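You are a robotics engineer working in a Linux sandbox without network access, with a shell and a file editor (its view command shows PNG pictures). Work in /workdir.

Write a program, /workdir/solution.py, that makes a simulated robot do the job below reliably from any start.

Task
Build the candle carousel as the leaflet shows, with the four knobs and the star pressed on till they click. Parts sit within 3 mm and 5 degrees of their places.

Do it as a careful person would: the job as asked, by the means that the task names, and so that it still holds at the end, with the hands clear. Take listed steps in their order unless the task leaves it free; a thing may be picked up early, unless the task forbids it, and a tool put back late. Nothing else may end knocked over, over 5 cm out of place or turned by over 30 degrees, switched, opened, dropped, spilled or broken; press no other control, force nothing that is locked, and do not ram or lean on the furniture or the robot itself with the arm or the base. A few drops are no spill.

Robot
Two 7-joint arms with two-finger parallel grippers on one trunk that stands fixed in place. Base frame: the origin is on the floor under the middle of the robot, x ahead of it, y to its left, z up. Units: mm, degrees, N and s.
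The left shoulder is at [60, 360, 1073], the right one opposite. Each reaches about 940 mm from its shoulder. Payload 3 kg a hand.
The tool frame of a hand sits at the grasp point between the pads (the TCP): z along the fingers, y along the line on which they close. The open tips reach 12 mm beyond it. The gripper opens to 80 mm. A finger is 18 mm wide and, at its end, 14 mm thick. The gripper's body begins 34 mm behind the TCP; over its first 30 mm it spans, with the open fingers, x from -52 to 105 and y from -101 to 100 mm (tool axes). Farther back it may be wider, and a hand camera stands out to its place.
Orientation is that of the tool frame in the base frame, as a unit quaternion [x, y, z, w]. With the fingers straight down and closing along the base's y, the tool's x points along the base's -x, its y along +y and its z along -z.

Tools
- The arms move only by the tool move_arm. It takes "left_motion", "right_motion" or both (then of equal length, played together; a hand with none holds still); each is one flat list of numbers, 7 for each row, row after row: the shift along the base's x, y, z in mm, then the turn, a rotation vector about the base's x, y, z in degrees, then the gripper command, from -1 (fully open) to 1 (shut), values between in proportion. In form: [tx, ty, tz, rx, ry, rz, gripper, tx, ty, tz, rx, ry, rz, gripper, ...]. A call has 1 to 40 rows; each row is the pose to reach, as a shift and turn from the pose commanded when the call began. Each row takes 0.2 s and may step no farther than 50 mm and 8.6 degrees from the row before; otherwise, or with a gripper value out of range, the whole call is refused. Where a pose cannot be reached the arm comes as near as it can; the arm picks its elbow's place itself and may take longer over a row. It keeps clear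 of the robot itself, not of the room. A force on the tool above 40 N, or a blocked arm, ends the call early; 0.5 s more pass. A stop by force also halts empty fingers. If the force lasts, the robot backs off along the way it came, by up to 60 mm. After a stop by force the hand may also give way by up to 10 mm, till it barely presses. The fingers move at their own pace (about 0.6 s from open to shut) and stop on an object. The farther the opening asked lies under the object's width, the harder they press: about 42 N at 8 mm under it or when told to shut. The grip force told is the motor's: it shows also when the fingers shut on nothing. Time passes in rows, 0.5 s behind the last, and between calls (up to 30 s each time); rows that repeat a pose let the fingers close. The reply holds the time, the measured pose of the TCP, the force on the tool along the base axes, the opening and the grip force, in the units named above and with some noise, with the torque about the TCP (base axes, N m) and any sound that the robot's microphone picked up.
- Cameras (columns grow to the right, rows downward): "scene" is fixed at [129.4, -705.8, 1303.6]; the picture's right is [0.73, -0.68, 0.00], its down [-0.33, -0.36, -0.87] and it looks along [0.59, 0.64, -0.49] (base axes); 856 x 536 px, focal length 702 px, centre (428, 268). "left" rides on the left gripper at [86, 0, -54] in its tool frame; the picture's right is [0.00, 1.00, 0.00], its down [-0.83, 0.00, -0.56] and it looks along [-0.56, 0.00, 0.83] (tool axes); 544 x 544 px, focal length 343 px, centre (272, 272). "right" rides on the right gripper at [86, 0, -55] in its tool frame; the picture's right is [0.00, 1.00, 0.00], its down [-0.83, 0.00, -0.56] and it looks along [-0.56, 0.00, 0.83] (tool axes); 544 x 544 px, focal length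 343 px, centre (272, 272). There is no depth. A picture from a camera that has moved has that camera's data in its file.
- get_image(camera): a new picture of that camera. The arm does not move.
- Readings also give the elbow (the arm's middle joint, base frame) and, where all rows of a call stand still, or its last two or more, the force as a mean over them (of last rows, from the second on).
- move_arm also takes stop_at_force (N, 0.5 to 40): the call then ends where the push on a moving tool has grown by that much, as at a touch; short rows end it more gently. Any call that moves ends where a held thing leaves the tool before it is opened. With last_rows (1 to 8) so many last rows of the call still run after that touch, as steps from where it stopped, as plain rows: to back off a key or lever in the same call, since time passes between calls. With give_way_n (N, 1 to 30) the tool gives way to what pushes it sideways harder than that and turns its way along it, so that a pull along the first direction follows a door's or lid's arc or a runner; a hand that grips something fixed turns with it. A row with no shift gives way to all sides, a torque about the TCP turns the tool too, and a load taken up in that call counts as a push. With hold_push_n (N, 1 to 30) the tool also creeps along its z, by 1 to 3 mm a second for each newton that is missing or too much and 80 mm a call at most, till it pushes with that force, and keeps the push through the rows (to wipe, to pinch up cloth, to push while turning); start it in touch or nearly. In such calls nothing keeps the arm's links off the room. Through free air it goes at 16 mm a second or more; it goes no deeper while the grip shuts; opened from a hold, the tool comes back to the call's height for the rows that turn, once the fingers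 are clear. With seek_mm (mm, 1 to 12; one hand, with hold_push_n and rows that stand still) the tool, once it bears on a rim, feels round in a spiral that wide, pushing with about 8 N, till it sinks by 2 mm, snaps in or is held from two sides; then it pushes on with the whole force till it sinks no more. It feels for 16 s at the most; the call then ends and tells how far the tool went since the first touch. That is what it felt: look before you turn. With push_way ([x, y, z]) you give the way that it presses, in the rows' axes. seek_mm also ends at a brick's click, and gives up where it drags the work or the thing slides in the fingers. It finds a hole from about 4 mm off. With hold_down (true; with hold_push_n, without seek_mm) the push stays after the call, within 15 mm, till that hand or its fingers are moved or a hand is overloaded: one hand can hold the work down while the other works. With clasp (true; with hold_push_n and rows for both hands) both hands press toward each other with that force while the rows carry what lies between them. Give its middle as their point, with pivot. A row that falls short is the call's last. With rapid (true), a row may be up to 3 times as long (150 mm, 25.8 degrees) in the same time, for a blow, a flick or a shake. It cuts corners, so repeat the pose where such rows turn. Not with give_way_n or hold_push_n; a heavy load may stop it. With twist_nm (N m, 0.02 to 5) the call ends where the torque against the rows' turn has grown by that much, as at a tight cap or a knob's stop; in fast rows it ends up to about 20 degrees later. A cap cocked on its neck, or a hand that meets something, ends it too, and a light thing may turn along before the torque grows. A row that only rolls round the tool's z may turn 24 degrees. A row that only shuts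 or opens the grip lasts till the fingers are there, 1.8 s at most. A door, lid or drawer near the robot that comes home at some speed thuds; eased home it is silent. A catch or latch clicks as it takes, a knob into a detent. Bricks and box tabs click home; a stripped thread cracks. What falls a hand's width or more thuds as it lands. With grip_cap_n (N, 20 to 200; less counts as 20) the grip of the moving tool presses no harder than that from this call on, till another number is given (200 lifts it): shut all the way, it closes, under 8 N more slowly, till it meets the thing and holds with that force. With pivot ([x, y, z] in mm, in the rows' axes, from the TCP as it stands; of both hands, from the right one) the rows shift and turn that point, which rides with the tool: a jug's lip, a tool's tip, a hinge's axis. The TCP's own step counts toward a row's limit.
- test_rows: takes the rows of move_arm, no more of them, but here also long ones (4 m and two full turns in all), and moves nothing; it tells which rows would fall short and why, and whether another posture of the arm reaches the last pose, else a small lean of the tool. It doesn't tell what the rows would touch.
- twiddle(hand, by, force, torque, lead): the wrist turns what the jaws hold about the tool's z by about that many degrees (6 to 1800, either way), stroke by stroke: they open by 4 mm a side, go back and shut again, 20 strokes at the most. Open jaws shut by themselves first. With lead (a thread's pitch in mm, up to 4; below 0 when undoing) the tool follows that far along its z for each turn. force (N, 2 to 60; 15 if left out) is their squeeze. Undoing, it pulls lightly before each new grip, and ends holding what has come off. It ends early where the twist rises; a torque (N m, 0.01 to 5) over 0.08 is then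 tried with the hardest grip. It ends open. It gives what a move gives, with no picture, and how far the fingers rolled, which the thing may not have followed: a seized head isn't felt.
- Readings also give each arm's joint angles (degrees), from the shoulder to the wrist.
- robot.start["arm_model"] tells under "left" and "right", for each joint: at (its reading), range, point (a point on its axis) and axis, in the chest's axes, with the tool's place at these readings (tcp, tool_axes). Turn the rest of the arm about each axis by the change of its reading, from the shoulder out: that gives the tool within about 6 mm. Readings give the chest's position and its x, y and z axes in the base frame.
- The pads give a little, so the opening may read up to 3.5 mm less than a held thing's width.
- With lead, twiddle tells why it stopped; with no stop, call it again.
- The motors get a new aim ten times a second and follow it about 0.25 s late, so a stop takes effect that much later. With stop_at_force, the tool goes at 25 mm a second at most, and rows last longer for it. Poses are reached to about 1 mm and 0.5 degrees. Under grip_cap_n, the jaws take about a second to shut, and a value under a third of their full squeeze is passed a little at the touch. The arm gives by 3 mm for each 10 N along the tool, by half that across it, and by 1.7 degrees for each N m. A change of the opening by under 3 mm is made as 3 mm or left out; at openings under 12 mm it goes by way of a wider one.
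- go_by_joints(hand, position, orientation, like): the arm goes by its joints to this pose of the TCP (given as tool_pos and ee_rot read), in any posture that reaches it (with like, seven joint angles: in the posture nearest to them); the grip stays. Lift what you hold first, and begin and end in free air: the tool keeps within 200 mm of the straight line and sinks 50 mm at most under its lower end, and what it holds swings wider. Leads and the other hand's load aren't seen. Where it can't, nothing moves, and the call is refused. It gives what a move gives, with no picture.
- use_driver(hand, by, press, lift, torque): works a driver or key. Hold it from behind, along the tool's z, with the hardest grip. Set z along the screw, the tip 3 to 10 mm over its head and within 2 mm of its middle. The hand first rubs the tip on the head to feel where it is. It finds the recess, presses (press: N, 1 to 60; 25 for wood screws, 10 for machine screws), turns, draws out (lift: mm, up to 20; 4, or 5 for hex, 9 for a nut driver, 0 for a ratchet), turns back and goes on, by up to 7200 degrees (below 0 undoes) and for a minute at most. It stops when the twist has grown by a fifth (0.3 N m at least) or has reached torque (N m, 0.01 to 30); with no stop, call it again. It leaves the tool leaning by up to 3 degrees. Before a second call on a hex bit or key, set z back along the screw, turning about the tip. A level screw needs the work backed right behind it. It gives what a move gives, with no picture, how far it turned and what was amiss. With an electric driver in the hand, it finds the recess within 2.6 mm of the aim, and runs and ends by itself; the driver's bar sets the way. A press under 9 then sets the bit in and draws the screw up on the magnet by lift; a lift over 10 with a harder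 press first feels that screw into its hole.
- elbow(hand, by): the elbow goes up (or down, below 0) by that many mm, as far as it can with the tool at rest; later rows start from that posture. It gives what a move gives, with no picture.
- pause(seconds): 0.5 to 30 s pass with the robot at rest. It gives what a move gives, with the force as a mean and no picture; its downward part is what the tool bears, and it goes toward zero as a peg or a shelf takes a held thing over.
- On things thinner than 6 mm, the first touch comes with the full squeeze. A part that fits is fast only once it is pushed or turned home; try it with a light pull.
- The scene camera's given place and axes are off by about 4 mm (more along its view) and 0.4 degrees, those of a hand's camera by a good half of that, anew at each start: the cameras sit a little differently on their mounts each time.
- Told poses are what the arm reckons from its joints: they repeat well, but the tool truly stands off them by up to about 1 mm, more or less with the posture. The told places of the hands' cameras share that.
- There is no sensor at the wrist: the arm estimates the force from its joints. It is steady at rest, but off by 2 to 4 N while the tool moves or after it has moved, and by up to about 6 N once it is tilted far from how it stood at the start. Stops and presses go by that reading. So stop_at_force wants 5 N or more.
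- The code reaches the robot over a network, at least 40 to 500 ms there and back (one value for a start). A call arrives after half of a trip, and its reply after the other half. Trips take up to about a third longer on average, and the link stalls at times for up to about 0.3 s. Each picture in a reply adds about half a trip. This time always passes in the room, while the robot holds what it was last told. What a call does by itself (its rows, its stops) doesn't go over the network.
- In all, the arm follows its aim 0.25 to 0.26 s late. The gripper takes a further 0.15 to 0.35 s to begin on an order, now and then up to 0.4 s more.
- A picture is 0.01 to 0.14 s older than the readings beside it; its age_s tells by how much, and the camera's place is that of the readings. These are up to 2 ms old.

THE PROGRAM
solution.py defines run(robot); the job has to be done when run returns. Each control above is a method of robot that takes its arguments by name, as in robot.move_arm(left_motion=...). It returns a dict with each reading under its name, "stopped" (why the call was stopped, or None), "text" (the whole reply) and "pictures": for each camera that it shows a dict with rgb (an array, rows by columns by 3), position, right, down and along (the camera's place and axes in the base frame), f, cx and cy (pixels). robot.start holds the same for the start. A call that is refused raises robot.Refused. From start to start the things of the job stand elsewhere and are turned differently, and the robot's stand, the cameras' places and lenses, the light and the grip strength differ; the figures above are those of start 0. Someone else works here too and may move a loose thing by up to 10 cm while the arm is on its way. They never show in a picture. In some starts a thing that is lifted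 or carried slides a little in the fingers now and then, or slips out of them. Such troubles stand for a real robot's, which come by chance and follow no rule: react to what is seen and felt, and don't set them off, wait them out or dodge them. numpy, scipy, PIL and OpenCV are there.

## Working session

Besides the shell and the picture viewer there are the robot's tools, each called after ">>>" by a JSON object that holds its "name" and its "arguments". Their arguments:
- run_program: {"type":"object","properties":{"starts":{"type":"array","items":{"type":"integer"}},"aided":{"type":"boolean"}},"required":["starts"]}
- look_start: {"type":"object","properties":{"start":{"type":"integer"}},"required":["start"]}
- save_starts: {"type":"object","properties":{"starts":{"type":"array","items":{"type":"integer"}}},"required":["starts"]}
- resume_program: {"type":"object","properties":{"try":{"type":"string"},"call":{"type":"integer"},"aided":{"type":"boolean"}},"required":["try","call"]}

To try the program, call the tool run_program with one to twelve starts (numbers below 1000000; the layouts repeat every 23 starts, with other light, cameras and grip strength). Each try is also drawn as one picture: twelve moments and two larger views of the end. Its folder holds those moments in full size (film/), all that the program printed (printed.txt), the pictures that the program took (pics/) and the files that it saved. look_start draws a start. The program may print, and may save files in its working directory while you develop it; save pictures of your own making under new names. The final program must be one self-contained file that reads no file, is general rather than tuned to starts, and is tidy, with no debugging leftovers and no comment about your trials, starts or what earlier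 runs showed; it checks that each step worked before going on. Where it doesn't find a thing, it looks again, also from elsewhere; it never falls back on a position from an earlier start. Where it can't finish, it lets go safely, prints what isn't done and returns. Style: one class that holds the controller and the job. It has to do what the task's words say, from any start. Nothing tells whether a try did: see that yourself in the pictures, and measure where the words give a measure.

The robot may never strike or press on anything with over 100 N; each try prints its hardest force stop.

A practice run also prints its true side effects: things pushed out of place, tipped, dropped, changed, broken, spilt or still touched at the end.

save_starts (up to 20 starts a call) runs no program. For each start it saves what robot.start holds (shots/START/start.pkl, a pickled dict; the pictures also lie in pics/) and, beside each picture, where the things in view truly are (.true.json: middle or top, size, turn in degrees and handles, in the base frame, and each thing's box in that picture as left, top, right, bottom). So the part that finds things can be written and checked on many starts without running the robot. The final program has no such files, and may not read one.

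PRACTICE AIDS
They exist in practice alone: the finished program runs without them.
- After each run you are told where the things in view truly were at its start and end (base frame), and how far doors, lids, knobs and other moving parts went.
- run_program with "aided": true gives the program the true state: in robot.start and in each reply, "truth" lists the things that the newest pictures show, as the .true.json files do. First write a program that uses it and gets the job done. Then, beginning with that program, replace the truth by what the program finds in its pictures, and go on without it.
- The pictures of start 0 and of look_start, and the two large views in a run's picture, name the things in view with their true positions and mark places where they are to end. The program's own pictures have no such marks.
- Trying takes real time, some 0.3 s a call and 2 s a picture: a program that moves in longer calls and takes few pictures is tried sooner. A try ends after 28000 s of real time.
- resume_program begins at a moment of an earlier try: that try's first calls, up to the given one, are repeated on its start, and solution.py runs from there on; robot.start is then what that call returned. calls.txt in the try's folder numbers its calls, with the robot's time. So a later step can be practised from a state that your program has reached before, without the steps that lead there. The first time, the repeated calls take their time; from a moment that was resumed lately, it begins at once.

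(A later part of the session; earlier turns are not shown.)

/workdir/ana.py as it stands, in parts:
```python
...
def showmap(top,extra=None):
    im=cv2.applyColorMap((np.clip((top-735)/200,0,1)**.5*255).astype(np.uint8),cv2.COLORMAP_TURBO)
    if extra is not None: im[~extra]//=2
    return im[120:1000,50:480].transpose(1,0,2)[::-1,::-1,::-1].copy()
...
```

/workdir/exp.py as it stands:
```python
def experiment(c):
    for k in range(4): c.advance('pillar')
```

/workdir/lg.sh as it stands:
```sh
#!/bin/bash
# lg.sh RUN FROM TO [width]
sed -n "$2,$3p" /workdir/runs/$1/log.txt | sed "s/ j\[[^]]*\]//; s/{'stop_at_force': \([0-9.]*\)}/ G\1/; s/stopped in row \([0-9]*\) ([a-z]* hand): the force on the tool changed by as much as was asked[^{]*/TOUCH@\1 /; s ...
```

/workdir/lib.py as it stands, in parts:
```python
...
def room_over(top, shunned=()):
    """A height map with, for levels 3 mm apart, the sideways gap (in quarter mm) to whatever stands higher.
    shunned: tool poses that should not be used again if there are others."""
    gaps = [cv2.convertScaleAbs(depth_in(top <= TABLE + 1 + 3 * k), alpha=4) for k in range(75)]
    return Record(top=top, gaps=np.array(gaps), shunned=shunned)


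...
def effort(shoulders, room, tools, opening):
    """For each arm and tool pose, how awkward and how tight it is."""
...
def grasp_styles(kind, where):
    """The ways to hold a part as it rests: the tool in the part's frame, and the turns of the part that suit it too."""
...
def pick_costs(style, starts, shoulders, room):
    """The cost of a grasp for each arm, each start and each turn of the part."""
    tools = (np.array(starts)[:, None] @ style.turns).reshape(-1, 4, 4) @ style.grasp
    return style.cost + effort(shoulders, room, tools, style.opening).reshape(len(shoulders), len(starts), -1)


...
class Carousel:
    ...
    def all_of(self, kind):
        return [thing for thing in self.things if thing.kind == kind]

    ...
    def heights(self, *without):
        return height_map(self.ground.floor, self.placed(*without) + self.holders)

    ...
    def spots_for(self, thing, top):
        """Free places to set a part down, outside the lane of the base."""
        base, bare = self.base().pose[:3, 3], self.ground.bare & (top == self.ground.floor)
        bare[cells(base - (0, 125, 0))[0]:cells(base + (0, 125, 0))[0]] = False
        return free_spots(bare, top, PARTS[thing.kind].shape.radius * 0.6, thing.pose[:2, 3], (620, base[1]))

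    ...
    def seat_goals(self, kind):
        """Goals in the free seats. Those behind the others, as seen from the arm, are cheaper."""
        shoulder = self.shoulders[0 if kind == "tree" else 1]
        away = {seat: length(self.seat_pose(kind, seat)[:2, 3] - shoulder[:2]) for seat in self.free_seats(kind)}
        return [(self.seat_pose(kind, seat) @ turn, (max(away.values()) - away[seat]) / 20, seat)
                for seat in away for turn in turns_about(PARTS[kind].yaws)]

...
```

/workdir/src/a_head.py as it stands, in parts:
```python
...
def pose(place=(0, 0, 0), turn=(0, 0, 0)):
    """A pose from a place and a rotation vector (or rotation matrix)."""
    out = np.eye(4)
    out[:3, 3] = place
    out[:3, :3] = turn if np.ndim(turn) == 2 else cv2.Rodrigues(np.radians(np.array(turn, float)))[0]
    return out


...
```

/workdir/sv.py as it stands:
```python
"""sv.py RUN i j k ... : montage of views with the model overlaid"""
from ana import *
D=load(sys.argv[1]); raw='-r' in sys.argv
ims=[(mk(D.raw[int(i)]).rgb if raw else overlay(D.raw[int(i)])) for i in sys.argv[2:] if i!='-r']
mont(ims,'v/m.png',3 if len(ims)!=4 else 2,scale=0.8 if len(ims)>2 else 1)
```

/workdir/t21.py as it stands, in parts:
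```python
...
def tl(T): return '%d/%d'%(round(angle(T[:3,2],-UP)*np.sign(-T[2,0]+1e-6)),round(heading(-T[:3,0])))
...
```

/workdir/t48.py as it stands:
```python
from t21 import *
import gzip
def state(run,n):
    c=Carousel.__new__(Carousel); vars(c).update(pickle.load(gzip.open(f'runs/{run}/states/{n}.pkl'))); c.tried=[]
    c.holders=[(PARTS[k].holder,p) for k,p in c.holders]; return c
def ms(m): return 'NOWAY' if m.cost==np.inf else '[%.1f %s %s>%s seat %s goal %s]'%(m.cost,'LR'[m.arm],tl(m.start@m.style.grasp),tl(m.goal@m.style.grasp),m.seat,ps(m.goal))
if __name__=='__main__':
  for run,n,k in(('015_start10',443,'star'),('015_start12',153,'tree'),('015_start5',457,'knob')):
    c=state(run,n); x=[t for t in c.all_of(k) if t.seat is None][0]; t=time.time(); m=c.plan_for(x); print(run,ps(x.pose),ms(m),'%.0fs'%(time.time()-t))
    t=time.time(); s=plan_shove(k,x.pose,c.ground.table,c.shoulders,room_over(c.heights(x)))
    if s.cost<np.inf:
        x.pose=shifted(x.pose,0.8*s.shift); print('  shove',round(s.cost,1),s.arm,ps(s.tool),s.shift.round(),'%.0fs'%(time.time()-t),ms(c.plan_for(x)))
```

>>> {"name": "resume_program", "arguments": {"try": "047_start73", "call": 256}}

```text
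start 73: the program ran to its end; ended at 849 s after 94 calls; force stops 0; side effects: none; picture: runs/054_start73/film.png
truly, at the start (base frame, mm): carousel base middle [788.0, 61.0, 758.0], turned -99.0 degrees; steel spindle middle [882.0, 249.0, 833.0], turned -87.0 degrees; white turntable middle [631.0, 464.0, 763.0], turned 47.0 degrees; fir tree middle [749.0, 231.0, 775.0], turned 23.0 degrees; fir tree middle [651.0, 287.0, 775.0], turned 170.0 degrees; fir tree middle [766.0, 280.0, 775.0], turned 170.0 degrees; turned pillar middle [885.0, -110.0, 814.0], turned -90.0 degrees; turned pillar middle [885.0, -165.0, 814.0], turned -90.0 degrees; turned pillar middle [825.0, -110.0, 814.0], turned -90.0 degrees; turned pillar middle [825.0, -165.0, 814.0], turned -90.0 degrees; red cross brace middle [910.0, -319.0, 756.0], turned 26.0 degrees; little red candle middle [730.0, -120.0, 778.0], turned -90.0 degrees; little red candle middle [730.0, -186.0, 778.0], turned -90.0 degrees; little red candle middle [730.0, -252.0, 778.0], turned -90.0 degrees; little red candle middle [730.0, -318.0, 778.0], turned -90.0 degrees; fan wheel middle [826.0, 399.0, 767.0], turned -87.0 degrees
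truly, at the end (base frame, mm): carousel base middle [685.0, 61.0, 758.0], turned -99.0 degrees; steel spindle middle [685.0, 61.0, 843.0], turned -142.0 degrees; white turntable middle [685.0, 61.0, 795.0], turned 128.0 degrees; fir tree middle [655.0, 74.0, 815.0], turned -33.0 degrees; fir tree middle [711.0, 81.0, 815.0], turned 40.0 degrees; fir tree middle [689.0, 29.0, 815.0], turned -125.0 degrees; turned pillar middle [627.0, 20.0, 824.0], turned -62.0 degrees; turned pillar middle [644.0, 117.0, 824.0], turned -99.0 degrees; turned pillar middle [741.0, 102.0, 824.0], turned -129.0 degrees; turned pillar middle [725.0, 4.0, 824.0], turned -69.0 degrees; red cross brace middle [910.0, -319.0, 756.0], turned 26.0 degrees; little red candle middle [698.0, 141.0, 791.0], turned -145.0 degrees; little red candle middle [765.0, 48.0, 791.0], turned 52.0 degrees; little red candle middle [605.0, 74.0, 791.0], turned -55.0 degrees; little red candle middle [672.0, -19.0, 791.0], turned -55.0 degrees; fan wheel middle [822.0, 401.0, 767.0], turned -87.0 degrees
```

```bash
cd /workdir; ./lg.sh 054_start73 1 400 150 | grep "overhang\|gauge\|RELEASE\|!!\|let_go\|follow_base 0\|r n4 \|measure_held 0" | grep -v "> "
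```

```text
     fit gauge_upright 0.66/883 (824.2 -110.8 750.8 | t0.2 az135 yaw44.9) d[-0.2 -1.1  0.6]
     fit measure_held 0.66/955 (743.2 102.7 802.3 | t0.3 az-136 yaw5.4) d[0.2 0.1 0.1]
     fit follow_base 0.60/1569 (684.6 60.8 739.1 | t0.0 az-54 yaw-99.3) d[ 0.5 -0.  -0.8]
     fit overhang 0.66/886 (739.9 102.2 761.0 | t0.9 az10 yaw5.9) d[-1.5  0.2  1. ]
  < overhang [1.5 0.3 0. ]
     fit overhang 0.65/878 (740.0 101.9 761.0 | t0.3 az-9 yaw5.9) d[-0.5  0.6  1. ]
  < overhang [ 0.4 -0.1  0. ]
  < let_go (740.8 101.1 760.8 | t0.3 az114 yaw5.8)
     RELEASE true overhang [ 0.4 -0.1] share 0.67
     fit follow_base 0.52/1673 (684.5 61.0 739.5 | t0.0 az-62 yaw-99.3) d[ 0.2 -0.  -0.5]
     fit measure_held 0.62/898 (725.5 3.4 802.6 | t0.4 az64 yaw65.5) d[ 0.  -0.2 -0. ]
     fit follow_base 0.55/2696 (684.4 61.9 739.9 | t0.0 az111 yaw-99.2) d[ 0.2  0.2 -0.1]
     fit overhang 0.58/879 (725.4 3.6 760.3 | t0.8 az49 yaw65.6) d[-1.1 -1.7  0.3]
  < overhang [0.9 1.  0. ]
     fit overhang 0.59/872 (725.2 3.5 760.5 | t0.0 az-70 yaw65.7) d[ 0.2 -0.1  0.1]
  < overhang [ 0.  -0.1  0. ]
  < let_go (724.7 3.7 760.4 | t0.2 az-43 yaw65.7)
     RELEASE true overhang [-0.2 -0.3] share 0.60
     fit follow_base 0.49/3026 (684.4 61.8 740.3 | t0.0 az131 yaw-99.2) d[0.2 0.3 0.2]
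     fit measure_held 0.69/972 (643.2 119.5 802.9 | t0.3 az-134 yaw5.9) d[0.2 0.2 0. ]
     fit follow_base 0.56/1521 (685.2 61.1 739.5 | t0.0 az-90 yaw-99.2) d[ 0.2 -0.3 -0.5]
     fit overhang 0.71/955 (642.1 118.3 760.8 | t1.3 az27 yaw5.5) d[-2.2 -0.5  0.1]
  < overhang [2. 1. 0.]
     fit overhang 0.71/946 (642.0 117.7 760.8 | t0.3 az29 yaw5.5) d[-0.9  0.1  0.1]
  < overhang [0.5 0.3 0. ]
  < let_go (643.2 117.7 760.9 | t0.3 az121 yaw5.4)
     RELEASE true overhang [0.2 0.3] share 0.74
     fit follow_base 0.44/1832 (685.2 61.2 739.9 | t0.0 az-73 yaw-99.2) d[ 0.2 -0.2 -0.2]
     fit measure_held 0.76/1052 (627.8 19.4 801.8 | t0.0 az135 yaw35.7) d[0.1 0.1 0. ]
     fit follow_base 0.53/2116 (685.3 61.8 739.7 | t0.0 az-41 yaw-99.1) d[ 0.2 -0.  -0.3]
     fit overhang 0.71/998 (626.5 19.1 760.4 | t0.7 az49 yaw35.9) d[-1.7 -1.9  2.3]
  < overhang [0.7 0.8 0. ]
     fit overhang 0.73/996 (626.2 19.4 760.8 | t0.6 az48 yaw35.9) d[-1.2 -1.8  2.3]
  < overhang [0.7 0.7 0. ]
  < let_go (627.5 21.3 758.1 | t0.6 az-111 yaw35.9)
     RELEASE true overhang [-0.2  0. ] share 0.74
     fit follow_base 0.49/2122 (685.2 62.0 740.0 | t0.0 az27 yaw-99.1) d[ 0. -0. -0.]
```

```bash
cd /workdir; rm exp.py; ./lg.sh 047_start73 1025 1410 150 | grep -v "^  *#\|stock \(base\|spindle\|turnt\|tree\|candle\|fan\|brace\|knob\|star\)\|seat [0-9]$" | head -70
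```

```text
 < plan_for nomove
 > shove pillar(806.2 120.8 747.4 | t90.3 az16 yaw105.9)  [1456]
 < shove True
STATE call 438
> advance pillar  [1476]
 > inspect pillar(823.1 114.6 747.4 | t90.3 az16 yaw105.9)  [1476]
    view 133 (865.7 165.3 799.3 | t144.2 az-60 yaw120.7)
    view 134 (858.7 139.3 825.5 | t156.0 az-15 yaw165.0)
!! inspect: RuntimeError('the pillar is not where it was')
!! advance: RuntimeError('the pillar is not where it was')
> free_hands   [1494]
> take_stock   [1494]
 > check_seat candle(765.9 49.0 761.3 | t0.1 az24 yaw-99.1)  [1540]
  > stands_at candle(765.9 49.0 761.3 | t0.1 az24 yaw-99.1) .  [1556]
     fit stands_at 0.70/302 (764.7 48.8 760.0 | t0.3 az83 yaw-99.1) d[-1.2 -0.1 -9.3]
  < stands_at -1.46591386675982
 < check_seat True
   stock pillar(806.0 120.4 750.6 | t89.5 az16 yaw105.9) seat None
STATE call 473
> advance pillar  [1597]
 > inspect pillar(806.0 120.4 750.6 | t89.5 az16 yaw105.9)  [1597]
    view 149 (841.7 145.5 835.0 | t156.2 az-16 yaw165.0)
    view 150 (857.9 174.7 803.9 | t143.7 az-75 yaw105.2)
   = pillar(806.2 120.6 747.6 | t90.2 az16 yaw106.0)
 < plan_for nomove
 > shove pillar(806.2 120.6 747.6 | t90.2 az16 yaw106.0)  [1633]
 < shove True
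STATE call 481
> advance pillar  [1651]
 > inspect pillar(822.6 114.8 747.6 | t90.2 az16 yaw106.0)  [1651]
    view 151 (864.9 165.8 799.6 | t143.9 az-60 yaw120.1)
    view 152 (858.3 139.7 826.0 | t155.9 az-15 yaw165.3)
!! inspect: RuntimeError('the pillar is not where it was')
!! advance: RuntimeError('the pillar is not where it was')
> free_hands   [1665]
> take_stock   [1665]
 > check_seat candle(765.9 49.1 760.9 | t0.1 az20 yaw-99.0)  [1712]
  > stands_at candle(765.9 49.1 760.9 | t0.1 az20 yaw-99.0) .  [1728]
     fit stands_at 0.68/307 (764.4 49.3 760.7 | t0.2 az17 yaw-99.0) d[-1.5  0.2 -8.3]
  < stands_at -0.3755329137119361
 < check_seat True
   stock pillar(806.0 120.3 750.5 | t89.5 az16 yaw106.0) seat None
STATE call 515
> advance pillar  [1774]
 > inspect pillar(806.0 120.3 750.5 | t89.5 az16 yaw106.0)  [1774]
    view 167 (841.9 144.4 834.4 | t155.9 az-14 yaw165.0)
    view 168 (857.3 175.7 803.9 | t143.8 az-75 yaw105.0)
   = pillar(806.4 120.4 747.4 | t90.0 az16 yaw106.1)
 < plan_for nomove
 > shove pillar(806.4 120.4 747.4 | t90.0 az16 yaw106.1)  [1812]
 < shove True
STATE call 523
> advance pillar  [1833]
 > inspect pillar(814.9 106.0 747.4 | t90.0 az16 yaw106.1)  [1833]
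    view 169 (850.8 130.0 825.3 | t156.3 az-16 yaw164.7)
    view 170 (854.3 124.3 839.8 | t159.7 az0 yaw-0.0)
   = pillar(804.6 129.6 747.5 | t89.6 az16 yaw106.1)
 < plan_for nomove
 > shove pillar(804.6 129.6 747.5 | t89.6 az16 yaw106.1)  [1853]
 < shove True
STATE call 532
> advance pillar  [1875]
 > inspect pillar(821.2 123.6 747.5 | t89.6 az16 yaw106.1)  [1875]
    view 171 (863.2 174.5 800.2 | t144.1 az-60 yaw119.6)
    view 172 (857.0 148.0 825.0 | t156.2 az-15 yaw165.0)
!! inspect: RuntimeError('the pillar is not where it was')
!! advance: RuntimeError('the pillar is not where it was')
> free_hands   [1894]
> take_stock   [1894]
 > check_seat candle(765.6 48.9 760.8 | t0.2 az19 yaw-99.0)  [1941]
```

```bash
cd /workdir; cat src/f_room.py
```

```text
# ---------------------------------------------------------------- the table as a map of heights

MAP_LOW, MAP_STEP, MAP_SIZE = np.array([400.0, -780.0]), 1.5, np.array([500, 1100])


def cells(points):
    """Row and column in the map."""
    index = np.clip(np.round((points[..., :2] - MAP_LOW) / MAP_STEP).astype(np.int32), 0, MAP_SIZE - 1)
    return index[..., 1], index[..., 0]


def disc(radius):
    return cv2.getStructuringElement(cv2.MORPH_ELLIPSE, (2 * int(radius / MAP_STEP) + 1,) * 2)


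def depth_in(mask):
    return np.minimum(cv2.distanceTransform(mask.astype(np.uint8), cv2.DIST_L2, 5), 200) * MAP_STEP


def place_of(rows, columns):
    return MAP_LOW + MAP_STEP * np.stack([columns, rows], -1)


def level(where, yaw=0.0):
    """A pose stood flat on the table, and turned by yaw."""
    return standing((*where[:2, 3], TABLE), heading(where[:3, 0]) + yaw)


def read_table(views, before):
    """The heights of mats, risers and leaflet, where mats and table lie bare, and the area of the table.
    The leaflet is read only once, before parts that are put up in front of it can hide it."""
    def layer(colour, height, least=0.5):
        return (colour_volume(views, (), colour, (*MAP_LOW, height), (*MAP_SIZE, 1), MAP_STEP)[0] > least).astype(np.uint8)

    def large(mask, area=15000):
        outlines = cv2.findContours(mask, cv2.RETR_EXTERNAL, cv2.CHAIN_APPROX_SIMPLE)[0]
        return [outline for outline in outlines if cv2.contourArea(outline) * MAP_STEP ** 2 > area]

    blue = cv2.morphologyEx(layer("blue", TABLE + MAT), cv2.MORPH_OPEN, disc(4))
    wood = cv2.morphologyEx(layer("table", TABLE, 0.4), cv2.MORPH_OPEN, disc(6))
    mats, table = np.zeros_like(blue), np.zeros_like(blue)
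    for outline in large(cv2.morphologyEx(blue, cv2.MORPH_CLOSE, disc(16))):
        cv2.fillConvexPoly(mats, np.round(cv2.boxPoints(cv2.minAreaRect(outline))).astype(np.int32), 1)
    for outline in large(cv2.morphologyEx(wood | mats, cv2.MORPH_CLOSE, disc(8))):
        cv2.fillConvexPoly(table, cv2.convexHull(outline), 1)
    risers = cv2.morphologyEx(layer("table", TABLE + 2 * MAT) * (depth_in(mats) > 6), cv2.MORPH_OPEN, disc(3))
    risers = cv2.drawContours(np.zeros_like(mats), large(risers, 480), -1, 1, cv2.FILLED)
    floor = TABLE + MAT * (mats + cv2.dilate(risers, disc(2)))

    white = cv2.morphologyEx(layer("white", TABLE + 2), cv2.MORPH_OPEN, disc(4))
    white[:, :cells(np.array([860.0, 0.0]))[1]] = 0
    behind = np.cumsum(np.maximum.accumulate(cv2.dilate(white, np.ones((21, 3), np.uint8)), axis=1), axis=1)
    leaflet = TABLE + np.minimum(2.2 * MAP_STEP * behind, 210)
    leaflet = leaflet if before.leaflet is None else before.leaflet
    return Record(floor=np.maximum(floor, leaflet).astype(np.float32), leaflet=leaflet, table=table > 0,
                  bare=np.where(mats, blue, wood * (depth_in(1 - mats) > 4)) > 0)


def height_map(floor, placed):
    """The floor with (shape, pose) pairs on it. What overhangs counts as solid down to the floor."""
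    top = floor.copy()
    for shape, where in placed:
        points = apply(where, np.vstack([shape.skin, shape.point]))
        np.maximum.at(top, cells(points), points[:, 2].astype(np.float32))
    return cv2.morphologyEx(top, cv2.MORPH_CLOSE, np.ones((7, 7), np.uint8))


def free_spots(bare, top, radius, start, near):
    """Places on bare mat or table with room for a part, spread out round its start and round another point.
    Each has a price: a short way and ground to spare are better."""
    depth, spots = depth_in(bare), []
    rows, columns = np.nonzero(depth > radius + 12)
    places = np.column_stack([place_of(rows, columns), top[rows, columns]])
    for aim in [start] * 4 + [near] * 18:
        if len(places):
            spots.append(places[np.linalg.norm(places[:, :2] - aim, axis=1).argmin()])
            places = places[np.linalg.norm(places - spots[-1], axis=1) > 45]
    return [(spot, length(spot[:2] - start) / 250 + max(40 - depth[cells(spot)], 0) / 15) for spot in spots]


# ---------------------------------------------------------------- room and reach for the hand

def frustum(near, far, step):
    """Points on a block between two rectangles (x from, x to, y from, y to, z), without its far face."""
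    near, far, points = np.array(near, float), np.array(far, float), []
    for share in np.linspace(0, 1, int(abs(far[4] - near[4]) / step) + 2):
        x0, x1, y0, y1, z = near + share * (far - near)
        xs, ys = (np.linspace(a, b, int((b - a) / step) + 2) for a, b in ((x0, x1), (y0, y1)))
        points += [(x, y, z) for x in xs for y in ys if not share or x in (xs[0], xs[-1]) or y in (ys[0], ys[-1])]
    return np.array(points)


@lru_cache(None)
def hand_points(opening):
    """Points on the fingers, the gripper's body, its camera and the wrist, in the tool frame."""
    finger = np.vstack([frustum((-10, 10, 0, 14, 12), (-10, 10, 0, 15, -7), 4),
                        frustum((-10, 10, 7, 15, -7), (-11, 11, 7, 27, -33), 5)]) + (0, opening / 2, 0)
    wrist = [(*radius * toward(a)[:2], z) for z, radius in zip(range(-100, -260, -14), [46] * 4 + [60] * 8)
             for a in range(0, 360, 12)]
    return np.vstack([finger, finger * (1, -1, 1), wrist,
                      frustum((-22, 22, -101, 101, -33), (-33, 33, -103, 103, -100), 7),
                      frustum((-53, -22, -16, 16, -45), (-53, -22, -16, 16, -90), 6),
                      frustum((70, 90, -22, 22, -43), (70, 106, -22, 22, -58), 6),
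                      frustum((26, 106, -22, 22, -58), (26, 100, -22, 22, -90), 7)]).astype(np.float32)


def spread(tools, points):
    """The points at each of many poses."""
    tools = np.asarray(tools, np.float32)
    return points.astype(np.float32) @ tools[:, :3, :3].transpose(0, 2, 1) + tools[:, None, :3, 3]


def arm_points(shoulder, tools):
    """For each tool pose, points on the underside of the wrist's housing and the forearm, with the elbow up."""
    z = tools[:, :3, 2]
    bend = tools[:, :3, 3] - 207 * z
    back = unit(unit(shoulder - bend) + 0.45 * UP)
    across = unit(np.cross(z, back))
    centres = [bend + 88 * np.cross(across, z) + aside * across + behind * back
               for aside, behind in ((-70, 0), (0, 0), (70, 0), (0, 110), (70, 110), (0, 220))]
    bowl = [radius * toward(azimuth) - depth * UP for radius, depth, step in ((0, 66, 360), (28, 58, 45), (55, 38, 24))
            for azimuth in range(0, 360, step)]
    return (np.stack(centres, 1)[:, :, None] + bowl).reshape(len(tools), -1, 3)


def room_over(top, shunned=()):
    """A height map with, for levels 3 mm apart, the sideways gap (in quarter mm) to whatever stands higher.
    shunned: tool poses that should not be used again if there are others."""
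    gaps = [cv2.convertScaleAbs(depth_in(top <= TABLE + 1 + 3 * k), alpha=4) for k in range(75)]
    return Record(top=top, gaps=np.array(gaps), shunned=shunned)


def side_room(room, world):
    """For each set of points, the gap between them and whatever stands higher than they do."""
    rows, columns = cells(world)
    above = (world[..., 2] - room.top[rows, columns]).min(1) > 0.6
    levels = np.clip(np.ceil((world[..., 2] - TABLE - 1) / 3).astype(np.int32), 0, len(room.gaps) - 1)
    return above * (room.gaps[levels, rows, columns].min(1) / 4 - 1)


def hand_turn(azimuth, tilt):
    """The fingers point along the azimuth, tilted from straight down; above 0 the camera is underneath."""
    return pose(turn=(0, 0, azimuth)) @ pose(turn=(0, -tilt, 0)) @ DOWN


def wrist_of(shoulder, tools):
    """For tool poses: how far the wrist is from the shoulder, and how far the hand is twisted outward."""
    x, z, place = tools[..., :3, 0], tools[..., :3, 2], tools[..., :3, 3] - shoulder
    flange = place - 207 * z
    stretch = np.linalg.norm(flange - 88 * unit(flange - (flange * z).sum(-1, keepdims=True) * z), axis=-1)
    level = x + x[..., 2:] / (1.001 - z[..., 2:]) * (z - UP)
    twist = np.degrees(np.arctan2(-level[..., 1], -level[..., 0]) - np.arctan2(flange[..., 1], flange[..., 0]))
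    return stretch, wrap(-np.sign(shoulder[1]) * twist - 45) + 45


def strain(shoulder, tools):
    """How awkward tool poses are for an arm and its camera: 0 at ease, infinite out of reach."""
    stretch, twist = wrist_of(shoulder, tools)
    outward = (tools[..., :2, 2] * unit(tools[..., :2, 3] - shoulder[:2])).sum(-1)
    cost = (np.maximum(stretch - 675, 0) / 20) ** 2 + (np.maximum(abs(twist - 20) - 30, 0) / 110) ** 2
    cost += 4 * (1 + tools[..., 2, 2]) + 2 * (tools[..., 2, 0] < -0.6)
    return np.where((stretch < 712) & (abs(twist - 45) < 150) & (outward < 0.68) & (tools[..., 2, 2] < -0.15), cost, np.inf)


def tightness(gap):
    return np.where(gap > 1.5, (np.maximum(11 - gap, 0) / 5) ** 2, np.inf)


def effort(shoulders, room, tools, opening):
    """For each arm and tool pose, how awkward and how tight it is."""
    cost = np.array([strain(shoulder, tools) for shoulder in shoulders])
    gap = np.where(np.isfinite(cost).any(0), np.inf, 0)
    for points in (hand_points(opening)[::9], hand_points(opening)):
        live = gap > 1.5
        if live.any():
            gap[live] = side_room(room, spread(tools[live], points))
    cost += tightness(gap)
    for shoulder, arm_cost in zip(shoulders, cost):
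        live = np.isfinite(arm_cost)
        if live.any():
            arm_cost[live] += tightness(side_room(room, arm_points(shoulder, tools[live])) / 3 - 3)
    for tool in room.shunned:
        cost += 1.5 * (np.linalg.norm((tools - tool) * (100, 100, 100, 2), axis=(1, 2)) < 45)
        cost += 0.6 * (np.linalg.norm((tools - tool)[:, :2, 3], axis=1) < 6)
    return cost


def between(a, b, step, turn_step=7.5):
    """Poses on the straight way from a to b, without a."""
    turn = turn_of(b[:3, :3] @ a[:3, :3].T)
    count = int(max(length(b[:3, 3] - a[:3, 3]) / step, length(turn) / turn_step)) + 1
    return [pose(a[:3, 3] + share * (b[:3, 3] - a[:3, 3]), pose(turn=share * turn)[:3, :3] @ a[:3, :3])
            for share in np.arange(1, count + 1) / count]


def swept(shoulder, a, b):
    """Poses from a to b that twist the hand the way round that the wrist allows."""
    leans = [swing(-UP, end[:3, 2]) for end in (a, b)]
    first, last = (heading(-(pose(turn=-lean) @ end)[:3, 0]) for lean, end in zip(leans, (a, b)))
    twist = -np.sign(shoulder[1]) * (wrist_of(shoulder, b)[1] - wrist_of(shoulder, a)[1])
    twist += wrap(last - first - twist)
    count = int(max(length(b[:3, 3] - a[:3, 3]) / 30, (abs(twist) + length(leans[1] - leans[0])) / 7.5)) + 1
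    return [pose(a[:3, 3] + share * (b[:3, 3] - a[:3, 3]), leans[0] + share * (leans[1] - leans[0]))
            @ hand_turn(first + share * twist, 0) for share in np.linspace(0, 1, count + 1)]


def lifts(shoulder, top, tools, points, margin=14.0):
    """How far each tool pose has to rise for the points and the arm to pass over everything."""
    world = np.concatenate([spread(tools, points), arm_points(shoulder, tools)], axis=1)
    return np.maximum((cv2.dilate(top, disc(margin + 4))[cells(world)] - world[..., 2]).max(1) + margin, 0)


def route(shoulder, top, a, b, points):
    """A way from a that first rises, then sinks, and passes over everything. It ends over b if b is not in the clear."""
    tools = np.array(swept(shoulder, a, b))
    need = lifts(shoulder, top, tools, points) + tools[:, 2, 3]
    end = pose((*b[:2, 3], need[-1]), b[:3, :3])
    need = ndimage.maximum_filter1d(need, 3)
    tools[:, 2, 3] = np.minimum(np.maximum.accumulate(need), np.maximum.accumulate(need[::-1])[::-1])
    stops = [a, tools[0], *tools, tools[-1], end]
    return [tool for here, there in zip(stops, stops[1:]) for tool in between(here, there, 36, 7.6)]


def outlooks(shoulder, top, point):
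    """Two poses from which an arm's camera sees a point well from different sides, and their cost."""
    tools = np.array([pose(point) @ hand_turn(azimuth, tilt) @ pose((0, 0, -65))
                      for azimuth, tilt in product(range(0, 360, 15), (-20, 0, 12, 24, 36))])
    rise = lifts(shoulder, top, tools, hand_points(80))
    tools[:, 2, 3] += rise
    eyes = unit((tools @ CAMERA)[:, :3, 3] - point)
    sight = point + eyes[:, None] * np.arange(30, 150, 4.0)[:, None]
    blocked = (cv2.dilate(top, disc(7))[cells(sight)] > sight[..., 2]).any(1)
    cost = strain(shoulder, tools) + rise / 25 + 5 * blocked
    pairs = cost[:, None] + cost + np.where(eyes @ eyes.T < 0.8, 0, 20)
    return Record(cost=pairs.min(), tools=tools[list(np.unravel_index(pairs.argmin(), pairs.shape))])


# ---------------------------------------------------------------- choosing grasps

@lru_cache(None)
def turns_about(count):
    return np.array([standing((0, 0, 0), 360 * k / count) for k in range(count)])


def roll_of(kind, where):
    """How far a lying part is rolled about its own axis; 0 if it is round."""
    return 90 - heading(where[2]) if PARTS[kind].period else 0


def grasp_styles(kind, where):
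    """The ways to hold a part as it rests: the tool in the part's frame, and the turns of the part that suit it too."""
    this, tipped, rolled, styles = PARTS[kind], angle(where[:3, 2], UP), roll_of(kind, where), []
    lying = tipped > 45 and bool(this.lying) and not 50 < rolled % 180 < 130
    for hold in this.lying if lying else [this.upright]:
        frame = standing(hold.at, -rolled) @ pose(turn=(-tipped, 0, 0)) if lying else pose(hold.at)
        deepest = apply(where, hold.at)[2] - apply(where, this.shape.skin)[:, 2].min() - 1.3 if lying else np.inf
        for azimuth, tilt, dip, aside in product(hold.azimuths, hold.tilts, hold.dips, hold.asides):
            turn = hand_turn(azimuth, tilt)
            grasp = frame @ shifted(turn, (aside, 0, 12 * abs(turn[2, 2]) + 10 * abs(turn[2, 0]) - min(dip, deepest)))
            for gap in (8.0, 4.5):
                opening = int(hold.width + 2 * gap)
                if distance(this.shape, apply(grasp, hand_points(opening))).min() > 0.7:
                    styles.append(Record(grasp=grasp, width=hold.width, opening=opening, turns=turns_about(hold.turns),
                                         lying=lying, spare=max(min(dip, deepest) - hold.dips[-1], 3),
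                                         cost=hold.price + (gap < 8) + 0.3 * (hold.dips[0] - dip + abs(aside))))
    return styles


def pick_costs(style, starts, shoulders, room):
    """The cost of a grasp for each arm, each start and each turn of the part."""
    tools = (np.array(starts)[:, None] @ style.turns).reshape(-1, 4, 4) @ style.grasp
    return style.cost + effort(shoulders, room, tools, style.opening).reshape(len(shoulders), len(starts), -1)


def access(kind, starts, shoulders, room):
    """For each of some starts that rest alike, the cost of the easiest grasp."""
    return np.min([pick_costs(style, starts, shoulders, room).min((0, 2)) for style in grasp_styles(kind, starts[0])], axis=0)


def best_moves(kind, starts, goals, shoulders, room):
    """For each of some starts that rest alike, the cheapest move to one of the goals, each a (pose, price, seat).
    A star that lies flat is held too weakly to be carried over the carousel, so it is stood up first."""
    best = [Record(cost=np.inf) for _ in starts]
    if not (starts and goals):
        return best
    ends, prices = np.array([goal[0] for goal in goals]), np.array([goal[1] for goal in goals])
    for style in grasp_styles(kind, starts[0]):
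        picks = pick_costs(style, starts, shoulders, room)
        if not np.isfinite(picks).any():
            continue
        puts = effort(shoulders, room, ends @ style.grasp, style.opening) + prices
        if kind == "star" and style.lying:
            puts[:, [seat is not None for _, _, seat in goals]] = np.inf
        for arm, i in np.ndindex(picks.shape[:2]):
            cost = picks[arm, i].min() + puts[arm].min()
            if cost < best[i].cost:
                start, (goal, _, seat) = starts[i] @ style.turns[picks[arm, i].argmin()], goals[puts[arm].argmin()]
                best[i] = Record(cost=cost, arm=arm, style=style, start=start, goal=goal, seat=seat)
    return best


def set_downs(kind, rests, onward, leans, turns):
    """Goals for setting a part down on its way, from (pose, price) pairs and the onward move from each.
    It may be let go leaning a little."""
    shape = PARTS[kind].shape
    return [(shifted(rest @ turn @ resting(shape, lean), drop * UP), price + move.cost + 3 + lean / 10 + drop / 2, None)
            for (rest, price), move in zip(rests, onward) if move.cost < np.inf
            for turn, lean, drop in product(turns_about(turns), leans, (0, 3.5, 7) if kind == "knob" else (0, 3.5))]


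def cheapest(options):
    return min(options, key=lambda option: option.cost)


def plan(kind, start, goals, spots, shoulders, room, later=None):
    """The next move for a part: to one of the goals, or else to a spot from which it gets there more easily.
    later: the room that there will be when its turn comes, if that is not now."""
    def best(ends):
        return best_moves(kind, [start], ends, shoulders, room)[0]

    def by_way_of(rests, leans, turns):
        onward = best_moves(kind, [rest for rest, _ in rests], goals, shoulders, later or room)
        return set_downs(kind, rests, onward, leans, turns)

    this, move, stands = PARTS[kind], best([] if later else goals), []
    if move.cost > 7 and this.topples is not None:
        stands = by_way_of([(standing(spot), price) for spot, price in spots], {0, this.topples / 2, this.topples}, 24)
        move = cheapest([move, best(stands)])
    if move.cost > 10 and this.lying:
        goals, flat = goals + stands[::5], resting(this.shape, this.tilts[len(this.tilts) // 2], roll_of(kind, start))
        rests = [(standing(spot, yaw) @ flat, price) for spot, price in spots[::3] for yaw in range(0, 360, 30)]
        move = cheapest([move, best(by_way_of(rests, {0}, 1))])
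    return move


def tools_behind(skin, way):
    """Tool poses with the shut fingers just behind a part that is to be pushed one way, and the price of each."""
    low, high, tools, prices = skin[:, 2].min(), skin[:, 2].max(), [], []
    for azimuth, tilt in product(range(0, 360, 30), (0, -32, 32)):
        turn = hand_turn(azimuth, tilt)
        tips = apply(turn, fingers(0).skin)
        for height in np.arange(low + 2.5, high - 3, 2.0):
            lift = (height - tips[:, 2].min()) * UP
            face, foot = skin[skin[:, 2] > height + 1], tips[tips[:, 2] + lift[2] < high + 1]
            place = (face.mean(0) - foot.mean(0)) * (1, 1, 0)
            place += way * ((face @ way).min() - ((foot + place) @ way).max() - 4)
            tools += [shifted(turn, place + lift + aside * np.cross(way, UP)) for aside in (0, -6, 6)]
            prices += [(height - low) / 5 + aside for aside in (0, 1.5, 1.5)]
    return np.array(tools), np.array(prices)


def plan_shove(kind, start, table, shoulders, room):
    """A push with the shut fingers that gets a part out of a corner: the arm, the first tool pose and the shift."""
    skin, options = apply(start, PARTS[kind].shape.skin), [Record(cost=np.inf)]
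    inland, in_open = depth_in(table), np.minimum(depth_in(room.top < TABLE + 50), 120)
    shifts = [far * toward(azimuth) for azimuth, far in product(range(0, 360, 20), (22, 40))]
    for shift, onward in zip(shifts, access(kind, [shifted(start, 0.75 * shift) for shift in shifts], shoulders, room)):
        path = skin + shift * np.linspace(0, 1, 9)[:, None, None] + 2 * UP
        blocked, end = (room.top[cells(path)] > path[..., 2]).mean(1), cells(path[-1])
        if blocked.max() > blocked[0] + 0.01 or blocked[-1] > 0.01 or inland[end].min() < 20:
            continue
        tools, prices = tools_behind(skin, unit(shift))
        cost = prices + np.max([effort(shoulders, room, pose(share * shift) @ tools, 0) for share in (0, 0.5, 1)], axis=0)
        cost += min(onward, 20) - min(side_room(room, path[-1:])[0], 30) / 6 - in_open[end].min() / 10 - length(shift) / 20
        arm, best = np.unravel_index(cost.argmin(), cost.shape)
        options.append(Record(cost=cost.min(), arm=arm, tool=tools[best], shift=shift))
    return cheapest(options)
```

```bash
cd /workdir; ./lg.sh 047_start73 1015 1043 170; python sv.py 047_start73 131 132 133 134; cat src/e_search.py | sed -n 95,263p
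```

```text
  < check_seat True
STATE call 429
> advance pillar  [1442]
 > inspect pillar(805.8 120.0 751.0 | t89.7 az16 yaw106.1)  [1442]
  #430 1100s l n15 d(197.9 26.7 -54.7) -> [841.9, 144.5, 835.0] F[-0.5, -1.3, -2.4] w79.5  
    view 131 (841.5 144.7 834.6 | t155.9 az-15 yaw165.4)
  #432 1105s l n18 d(15.5 30.1 -31.0) -> [857.1, 174.9, 803.8] F[-1.4, -1.2, -1.0] w79.5  
    view 132 (857.0 174.8 803.7 | t143.8 az-75 yaw104.6)
   = pillar(806.2 120.8 747.4 | t90.3 az16 yaw105.9)
 < plan_for nomove
 > shove pillar(806.2 120.8 747.4 | t90.3 az16 yaw105.9)  [1456]
  #434 1117s l n16 d(-35.6 -7.3 2.0) -> [821.9, 167.3, 806.0] F[-0.7, 0.0, -3.0] w0.0  
  #435 1120s l n13 d(-25.9 -4.9 -10.6) -> [795.7, 162.7, 795.0] F[-0.3, -0.5, -1.6] w0.0  
  #436 1124s l n15 d(0.3 -0.3 -38.7) G6 -> [796.2, 162.4, 756.4] F[0.0, -0.2, -1.2] w0.0  
  #437 1129s l n19 d(20.5 -7.5 -0.1) G8 -> [817.1, 154.8, 756.4] F[0.2, -0.6, -3.8] w0.0  
  #438 1130s l n4 d(0.0 0.0 30.0) -> [816.4, 154.6, 786.3] F[0.2, -1.1, -3.8] w0.0  
 < shove True
STATE call 438
> advance pillar  [1476]
 > inspect pillar(823.1 114.6 747.4 | t90.3 az16 yaw105.9)  [1476]
  #439 1134s l n16 d(29.9 6.5 16.7) -> [846.3, 161.2, 803.5] F[-1.3, -0.9, -2.7] w80.1  
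  #440 1137s l n12 d(19.2 4.0 -3.8) -> [865.9, 165.2, 799.4] F[-1.0, -0.4, -2.8] w80.1  
    view 133 (865.7 165.3 799.3 | t144.2 az-60 yaw120.7)
  #442 1141s l n16 d(-6.8 -26.2 25.7) -> [858.9, 139.4, 825.6] F[-0.4, -0.1, -1.2] w80.1  
    view 134 (858.7 139.3 825.5 | t156.0 az-15 yaw165.0)
!! inspect: RuntimeError('the pillar is not where it was')
        turn = standing((0, 0, 0), yaw)
        offsets = {colour: [np.round(apply(turn, points) / VOXEL).astype(int) @ strides for points in pair]
                   for colour, pair in probes(kind, tilt, count).items()}
        cells = np.unique(np.concatenate([stained - offset for offset in offsets[main][0][:3]]))
        cells = cells[allowed[np.clip(cells, 0, len(allowed) - 1)]]
        cells = cells[volumes[main][cells[:, None] + offsets[main][0][:10]].mean(1) > 0.35]
        score = np.mean([volumes[colour][cells[:, None] + inside].mean(1) - volumes[colour][cells[:, None] + beside].mean(1)
                         for colour, (inside, beside) in offsets.items()], axis=0)
        places = low + VOXEL * np.column_stack(np.unravel_index(cells, size[::-1])[::-1])
        found += [(score[i], standing(places[i], yaw) @ resting(shape, tilt)) for i in peaks(score, places, most)]
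    middles = np.array([apply(where, shape.middle) for _, where in found]).reshape(-1, 3)
    return [found[i] for i in peaks(np.array([score for score, _ in found]), middles, most)]


def search_askew(kind, views, known, place):
    """Likely poses of a flat part that leans on the carousel: random poses, of which the best are varied less and less."""
    shape, dice = PARTS[kind].shape, np.random.default_rng(0)
    pairs = {colour: np.vstack(pair) - resting(shape, 0)[:3, 3] for colour, pair in probes(kind, 0, 100, 0.1).items()}
    stains = {colour: [stain(view, known, colour, 2) for view in views] for colour in pairs}

    def match(poses, colour):
        points, total = spread(poses, pairs[colour]), 0
        for view, image in zip(views, stains[colour]):
            lens = lens_of(view).astype(np.float32)
            seen = points @ lens[:, :3].T + lens[:, 3]
            total += cv2.remap(image, seen[..., :2] / np.maximum(seen[..., 2:], 1), None, cv2.INTER_LINEAR)
        total = total.reshape(len(poses), 2, 100, 2).sum(2)
        return total[..., 0] / np.maximum(total[..., 1], 200) @ (1, -1)

    middles = place + dice.uniform((-110, -110, 20), (110, 110, 185), (30000, 3))
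    turns = Rotation.from_rotvec(dice.normal(0, 0.3, middles.shape) * (1, 1, 0))
    turns *= Rotation.from_rotvec(dice.uniform(0, 2 * np.pi, (len(turns), 1)) * UP)
    for reach in (0, 14, 12, 10, 8, 6, 4, 3, 2):
        steps = reach * dice.random((len(turns), 1)) * dice.normal(size=(2, *middles.shape))
        middles, turns = middles + steps[0], Rotation.from_rotvec(steps[1] / 60) * turns
        poses = np.tile(np.eye(4), (len(turns), 1, 1))
        poses[:, :3, :3], poses[:, :3, 3] = turns.as_matrix(), middles - turns.apply(shape.middle)
        score = np.mean([match(poses, colour) for colour in pairs], axis=0)
        found = [(score[i], poses[i]) for i in peaks(score, middles, 4)]
        best = np.repeat(np.argsort(-score)[:400], 60)
        middles, turns = middles[best], turns[best]
    return found


def peaks(score, places, most):
    """The indices of the best scores, none of them close to a better one."""
    score, out = score.copy(), []
    while len(out) < most and len(score) and score.max() > 0.08:
        out.append(score.argmax())
        score[np.hypot(*(places - places[out[-1]])[:, :2].T) < 14] = 0
    return out


def measure(kind, start, views, others, shift=6.0, reaches=(5, 3, 1.8, 1.0)):
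    """Fits a resting part from a pose near its own."""
    this, upright = PARTS[kind], abs(start[2, 2]) > 0.9
    lean = this.lean if upright else 12.0
    spin = 15.0 if this.period else 0.01
    return fit(this.shape, start, views, (shift, shift, shift, lean, lean, spin), others, reaches, axes=start[:3, :3])


def sinking(shape, where, floor):
    """How deep a pose lies in the floor: the least and the most that the floor's steps leave open."""
    points = apply(where, shape.skin)
    under = np.array([floor[cells(points + 4 * toward(azimuth))] for azimuth in range(0, 360, 90)])
    return (under.min(0) - points[:, 2]).max(), (under.max(0) - points[:, 2]).max()


def unrest(shape, where, floor):
    """From 0 to 1: how far a pose is from resting on the floor, neither sunk into it nor floating."""
    least, most = sinking(shape, where, floor)
    return float(np.clip((max(least, -most - 1) - 2) / 4, 0, 1))


def rested(kind, where, floor):
    """A pose that nearly rests on the floor, made to rest on it. On level ground a part takes one of its known tilts."""
    shape, tipped = PARTS[kind].shape, angle(where[:3, 2], UP)
    least, most = sinking(shape, where, floor)
    excess = min((tipped - abs(tilt) for tilt in PARTS[kind].tilts), key=abs)
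    if least == most and abs(excess) < 6:
        middle = apply(where, shape.middle)
        where = pose(middle, excess * unit(swing(where[:3, 2], UP))) @ pose(-middle) @ where
        least, _ = sinking(shape, where, floor)
    return shifted(where, least * UP) if -2.5 < least < 4 else where


def settle(kind, tilts, near, views, others, floor):
    """Tries every way in which a part may rest about where a pose is, and keeps the one that fits best."""
    shape, tries = PARTS[kind].shape, []
    middle = apply(near, shape.middle)
    foot = np.r_[middle[:2], apply(near, shape.skin)[:, 2].min()]
    scale = max(max(view.f / length(view.pose[:3, 3] - middle) for view in views), 1.3)

    def merit(result):
        return result.score - 0.2 * result.seen * unrest(shape, result.pose, floor)

    for start in [near] + [standing(foot, yaw) @ resting(shape, tilt) for tilt, yaw in rests(kind, tilts, 10.0)]:
        tries.append(measure(kind, start, views, others, reaches=(2.8 * scale, 1.3 * scale)))
    best = sorted(tries, key=merit)[-5:]
    return max((measure(kind, result.pose, views, others, reaches=(3, 1.8, 1.0)) for result in best), key=merit)


def measure_closely(kind, start, views, others, floor):
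    this = PARTS[kind]
    others = beside(others, apply(start, this.shape.middle))
    if this.topples:
        return settle(kind, this.tilts, start, views, others, floor)
    return measure(kind, start, views, others, reaches=(8, 5, 3, 1.8, 1.0))


def overlaps(shape, where, others):
    """Whether a shape lies in one of the others, or is one of them."""
    for other, place in others:
        gap = distance(other, apply(inverse(place) @ where, shape.skin))
        if (gap < 1.5).mean() > 0.4 or (distance(shape, apply(inverse(where) @ place, other.skin)) < -2.5).sum() > 2:
            return True
        if (gap < -3).mean() > 0.03:
            return True
    return False


def best_views(views, point, most):
    """The nearest of the views that have the point in their picture."""
    pixels = [project(view, point) for view in views]
    views = [view for view, pixel in zip(views, pixels) if in_frame(view, pixel, 10) and sample(view.free, pixel) > 0.5]
    return sorted(views, key=lambda view: length(view.pose[:3, 3] - point))[:most]


def beside(others, point, reach=150.0):
    return [(shape, where) for shape, where in others if length(apply(where, shape.middle) - point) < shape.radius + reach]


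def on_table(ground, point):
    """Whether a point is over the table and in front of the leaflet."""
    return cv2.dilate(ground.table.astype(np.uint8), disc(5))[cells(point)] and ground.floor[cells(point)] <= TABLE + 2 * MAT


def confirm(kind, tilts, candidates, views, known, ground, floor, count):
    """Those candidates of a search whose edges fit and that are none of the known (shape, pose) pairs, the surest first."""
    shape, fitted, found = PARTS[kind].shape, [], []
    for colour_score, where in candidates:
        middle = apply(where, shape.middle)
        sure = [(shape, result.pose) for result in fitted if result.trust > 1.2]
        near, others = best_views(views, middle, 4), beside(list(known) + sure, middle)
        if len(sure) == count or not near or not on_table(ground, middle) or overlaps(shape, where, others):
            continue
        if len(tilts) > 1 or kind == "turntable":
            result = settle(kind, tilts, where, near, others, floor)
        else:
            result = measure(kind, where, near, others, reaches=(8, 5, 3, 1.8, 1.0))
        result.trust = result.share + colour_score - 0.2 * unrest(shape, result.pose, floor)
        if result.share > 0.22 and result.trust > 0.6 and not overlaps(shape, result.pose, others):
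            fitted.append(result)
    for result in sorted(fitted, key=lambda result: -result.trust):
        if not overlaps(shape, result.pose, [(shape, other.pose) for other in found]):
            found.append(result)
    return found


def find(kind, tilts, views, known, ground, floor, count, box=SEARCH_BOX):
    """Parts of a kind that rest in a box over the table."""
    return confirm(kind, tilts, search(kind, tilts, views, known, *box, 2 * count + 4), views, known, ground, floor, count)


def find_fallen(kind, views, known, ground, floor, place):
    """Parts of a kind that have come to lie anyhow on the carousel at a place."""
    if PARTS[kind].lying:
        return find(kind, (0, 25, 60, 90, 120, 155), views, known, ground, floor, 1, box_around(place, 125, TABLE + 185))
    return confirm(kind, (0,), search_askew(kind, views, known, place), views, known, ground, floor, 1)
```

View /workdir/v/m.png

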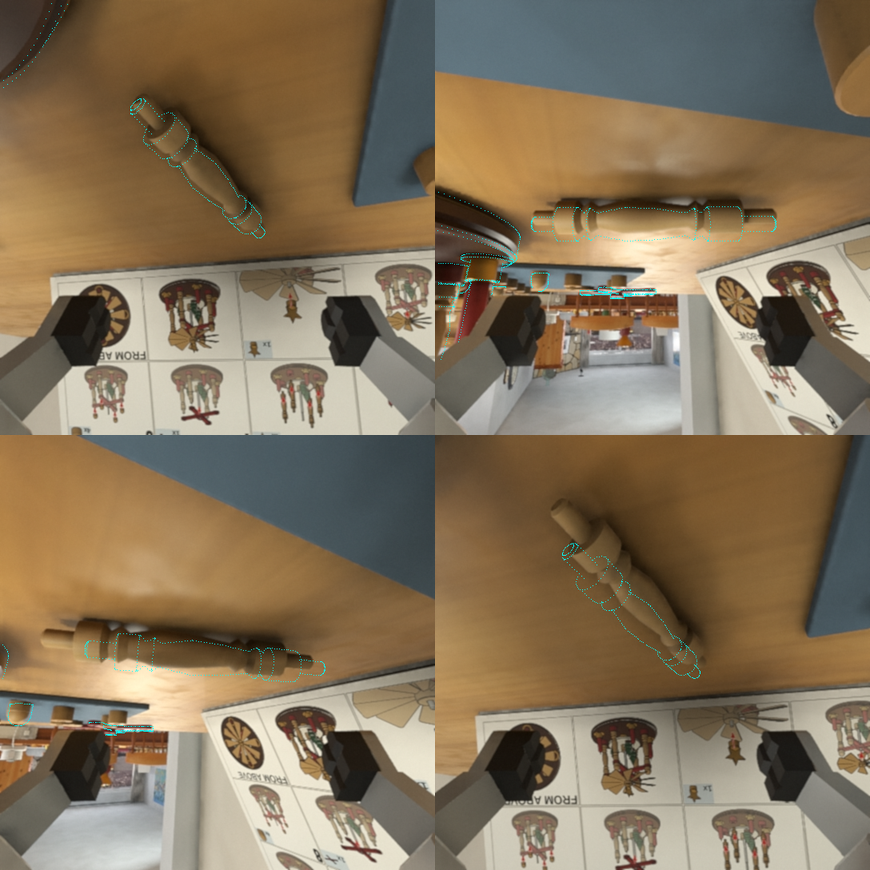

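```bash
cd /workdir; cat > t93.py <<'EOF'
from t48 import *
c=state('047_start73',429); x=[t for t in c.all_of('pillar') if t.seat is None][0]; print(ps(x.pose))
top=c.heights(x); room=room_over(top)
for st in grasp_styles('pillar',x.pose):
    p=pick_costs(st,[x.pose],c.shoulders,room)
    if np.isfinite(p).any() and st.opening==34: print(np.round(st.grasp[:3,3]),np.round(st.grasp[:3,2],2),np.round(p.min((1,2)),1), tl(x.pose@st.turns[p[0,0].argmin()]@st.grasp))
sp=c.spots_for(x,top); print(len(sp),[(np.round(s),round(p,1)) for s,p in sp])
goals=c.seat_goals('pillar')
for st in grasp_styles('pillar',x.pose):
    e=effort(c.shoulders,room,np.array([g[0] for g in goals])@st.grasp,st.opening)
    if np.isfinite(e).any(): print('put',np.round(st.grasp[:3,3]),np.round(st.grasp[:3,2],2),st.opening,e.min(1).round(1))
cv2.imwrite('v/m.png',showmap(top)[...,::-1])
EOF
python t93.py
```

```text
(805.8 120.0 751.0 | t89.7 az16 yaw106.1)
22 [(array([804., 266., 748.]), 0.6), (array([758., 264., 748.]), 0.6), (array([714., 261., 748.]), 0.7), (array([972., 354., 740.]), 1.1), (array([ 798., -222.,  748.]), 1.4), (array([ 979., -136.,  740.]), 1.2), (array([ 978., -182.,  740.]), 1.4), (array([1024., -144.,  740.]), 1.4), (array([ 994., -224.,  740.]), 1.6), (array([1026., -189.,  740.]), 1.5), (array([637., 540., 740.]), 1.8), (array([ 697., -416.,  740.]), 2.2), (array([682., 542., 740.]), 1.8), (array([970., 399., 740.]), 1.3), (array([ 742., -414.,  740.]), 2.2), (array([727., 544., 740.]), 1.7), (array([1069., -152.,  740.]), 1.5), (array([ 631., -441.,  740.]), 2.4), (array([ 788., -414.,  740.]), 2.1), (array([1012.,  382.,  740.]), 1.3), (array([772., 548., 740.]), 1.7), (array([1039., -232.,  740.]), 1.7)]
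put [  0.   7. 101.] [ 0.   -0.98 -0.18] 34 [3.3 5.6]
put [  0.   7. 101.] [ 0.   -0.98 -0.18] 27 [3.3 5.6]
put [  0.   8. 101.] [ 0.   -0.95 -0.31] 34 [2.8 4.3]
put [  0.   8. 101.] [ 0.   -0.95 -0.31] 27 [2.8 4.3]
put [  0.   8. 101.] [ 0.   -0.9  -0.43] 34 [2.3 2.7]
put [  0.   8. 101.] [ 0.   -0.9  -0.43] 27 [2.3 2.7]
put [  0.   8. 101.] [ 0.   -0.86 -0.51] 34 [2.  2.4]
put [  0.   8. 101.] [ 0.   -0.86 -0.51] 27 [2.  2.4]
put [  0.   9. 101.] [ 0.   -0.83 -0.56] 34 [1.7 2.2]
put [  0.   9. 101.] [ 0.   -0.83 -0.56] 27 [1.7 2.2]
put [  0.   9. 101.] [ 0.   -0.7  -0.71] 34 [3.2 3.2]
put [  0.   9. 101.] [ 0.   -0.7  -0.71] 27 [3.2 3.2]
put [  0.   8. 101.] [ 0.   -0.84 -0.54] 34 [4.  3.9]
put [  0.   8. 101.] [ 0.   -0.84 -0.54] 27 [4.  3.9]
put [  0.   8. 101.] [ 0.   -0.94 -0.35] 34 [4.9 4.6]
put [  0.   8. 101.] [ 0.   -0.94 -0.35] 27 [4.9 4.6]
put [  0.   7. 101.] [ 0.   -0.98 -0.18] 34 [5.6 5.3]
put [  0.   7. 101.] [ 0.   -0.98 -0.18] 27 [5.6 5.3]
put [ 0.  7. 54.] [ 0.   -0.98 -0.18] 34 [3.3 inf]
put [ 0.  7. 54.] [ 0.   -0.98 -0.18] 27 [3.3 inf]
put [ 0.  8. 54.] [ 0.   -0.95 -0.31] 34 [2.8 inf]
put [ 0.  8. 54.] [ 0.   -0.95 -0.31] 27 [2.8 inf]
put [ 0.  8. 54.] [ 0.   -0.9  -0.43] 34 [2.3 5.1]
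put [ 0.  8. 54.] [ 0.   -0.9  -0.43] 27 [2.3 4.1]
put [ 0.  8. 54.] [ 0.   -0.86 -0.51] 34 [2.  3.9]
put [ 0.  8. 54.] [ 0.   -0.86 -0.51] 27 [2.  3.2]
put [ 0.  9. 54.] [ 0.   -0.83 -0.56] 34 [1.8 3.5]
put [ 0.  9. 54.] [ 0.   -0.83 -0.56] 27 [1.8 2.6]
put [ 0.  8. 54.] [ 0.   -0.84 -0.54] 34 [4.  5.3]
put [ 0.  8. 54.] [ 0.   -0.84 -0.54] 27 [4.  4.3]
put [ 0.  8. 19.] [ 0.   -0.95 -0.31] 34 [5.2 inf]
put [ 0.  8. 19.] [ 0.   -0.9  -0.43] 34 [4.7 inf]
```

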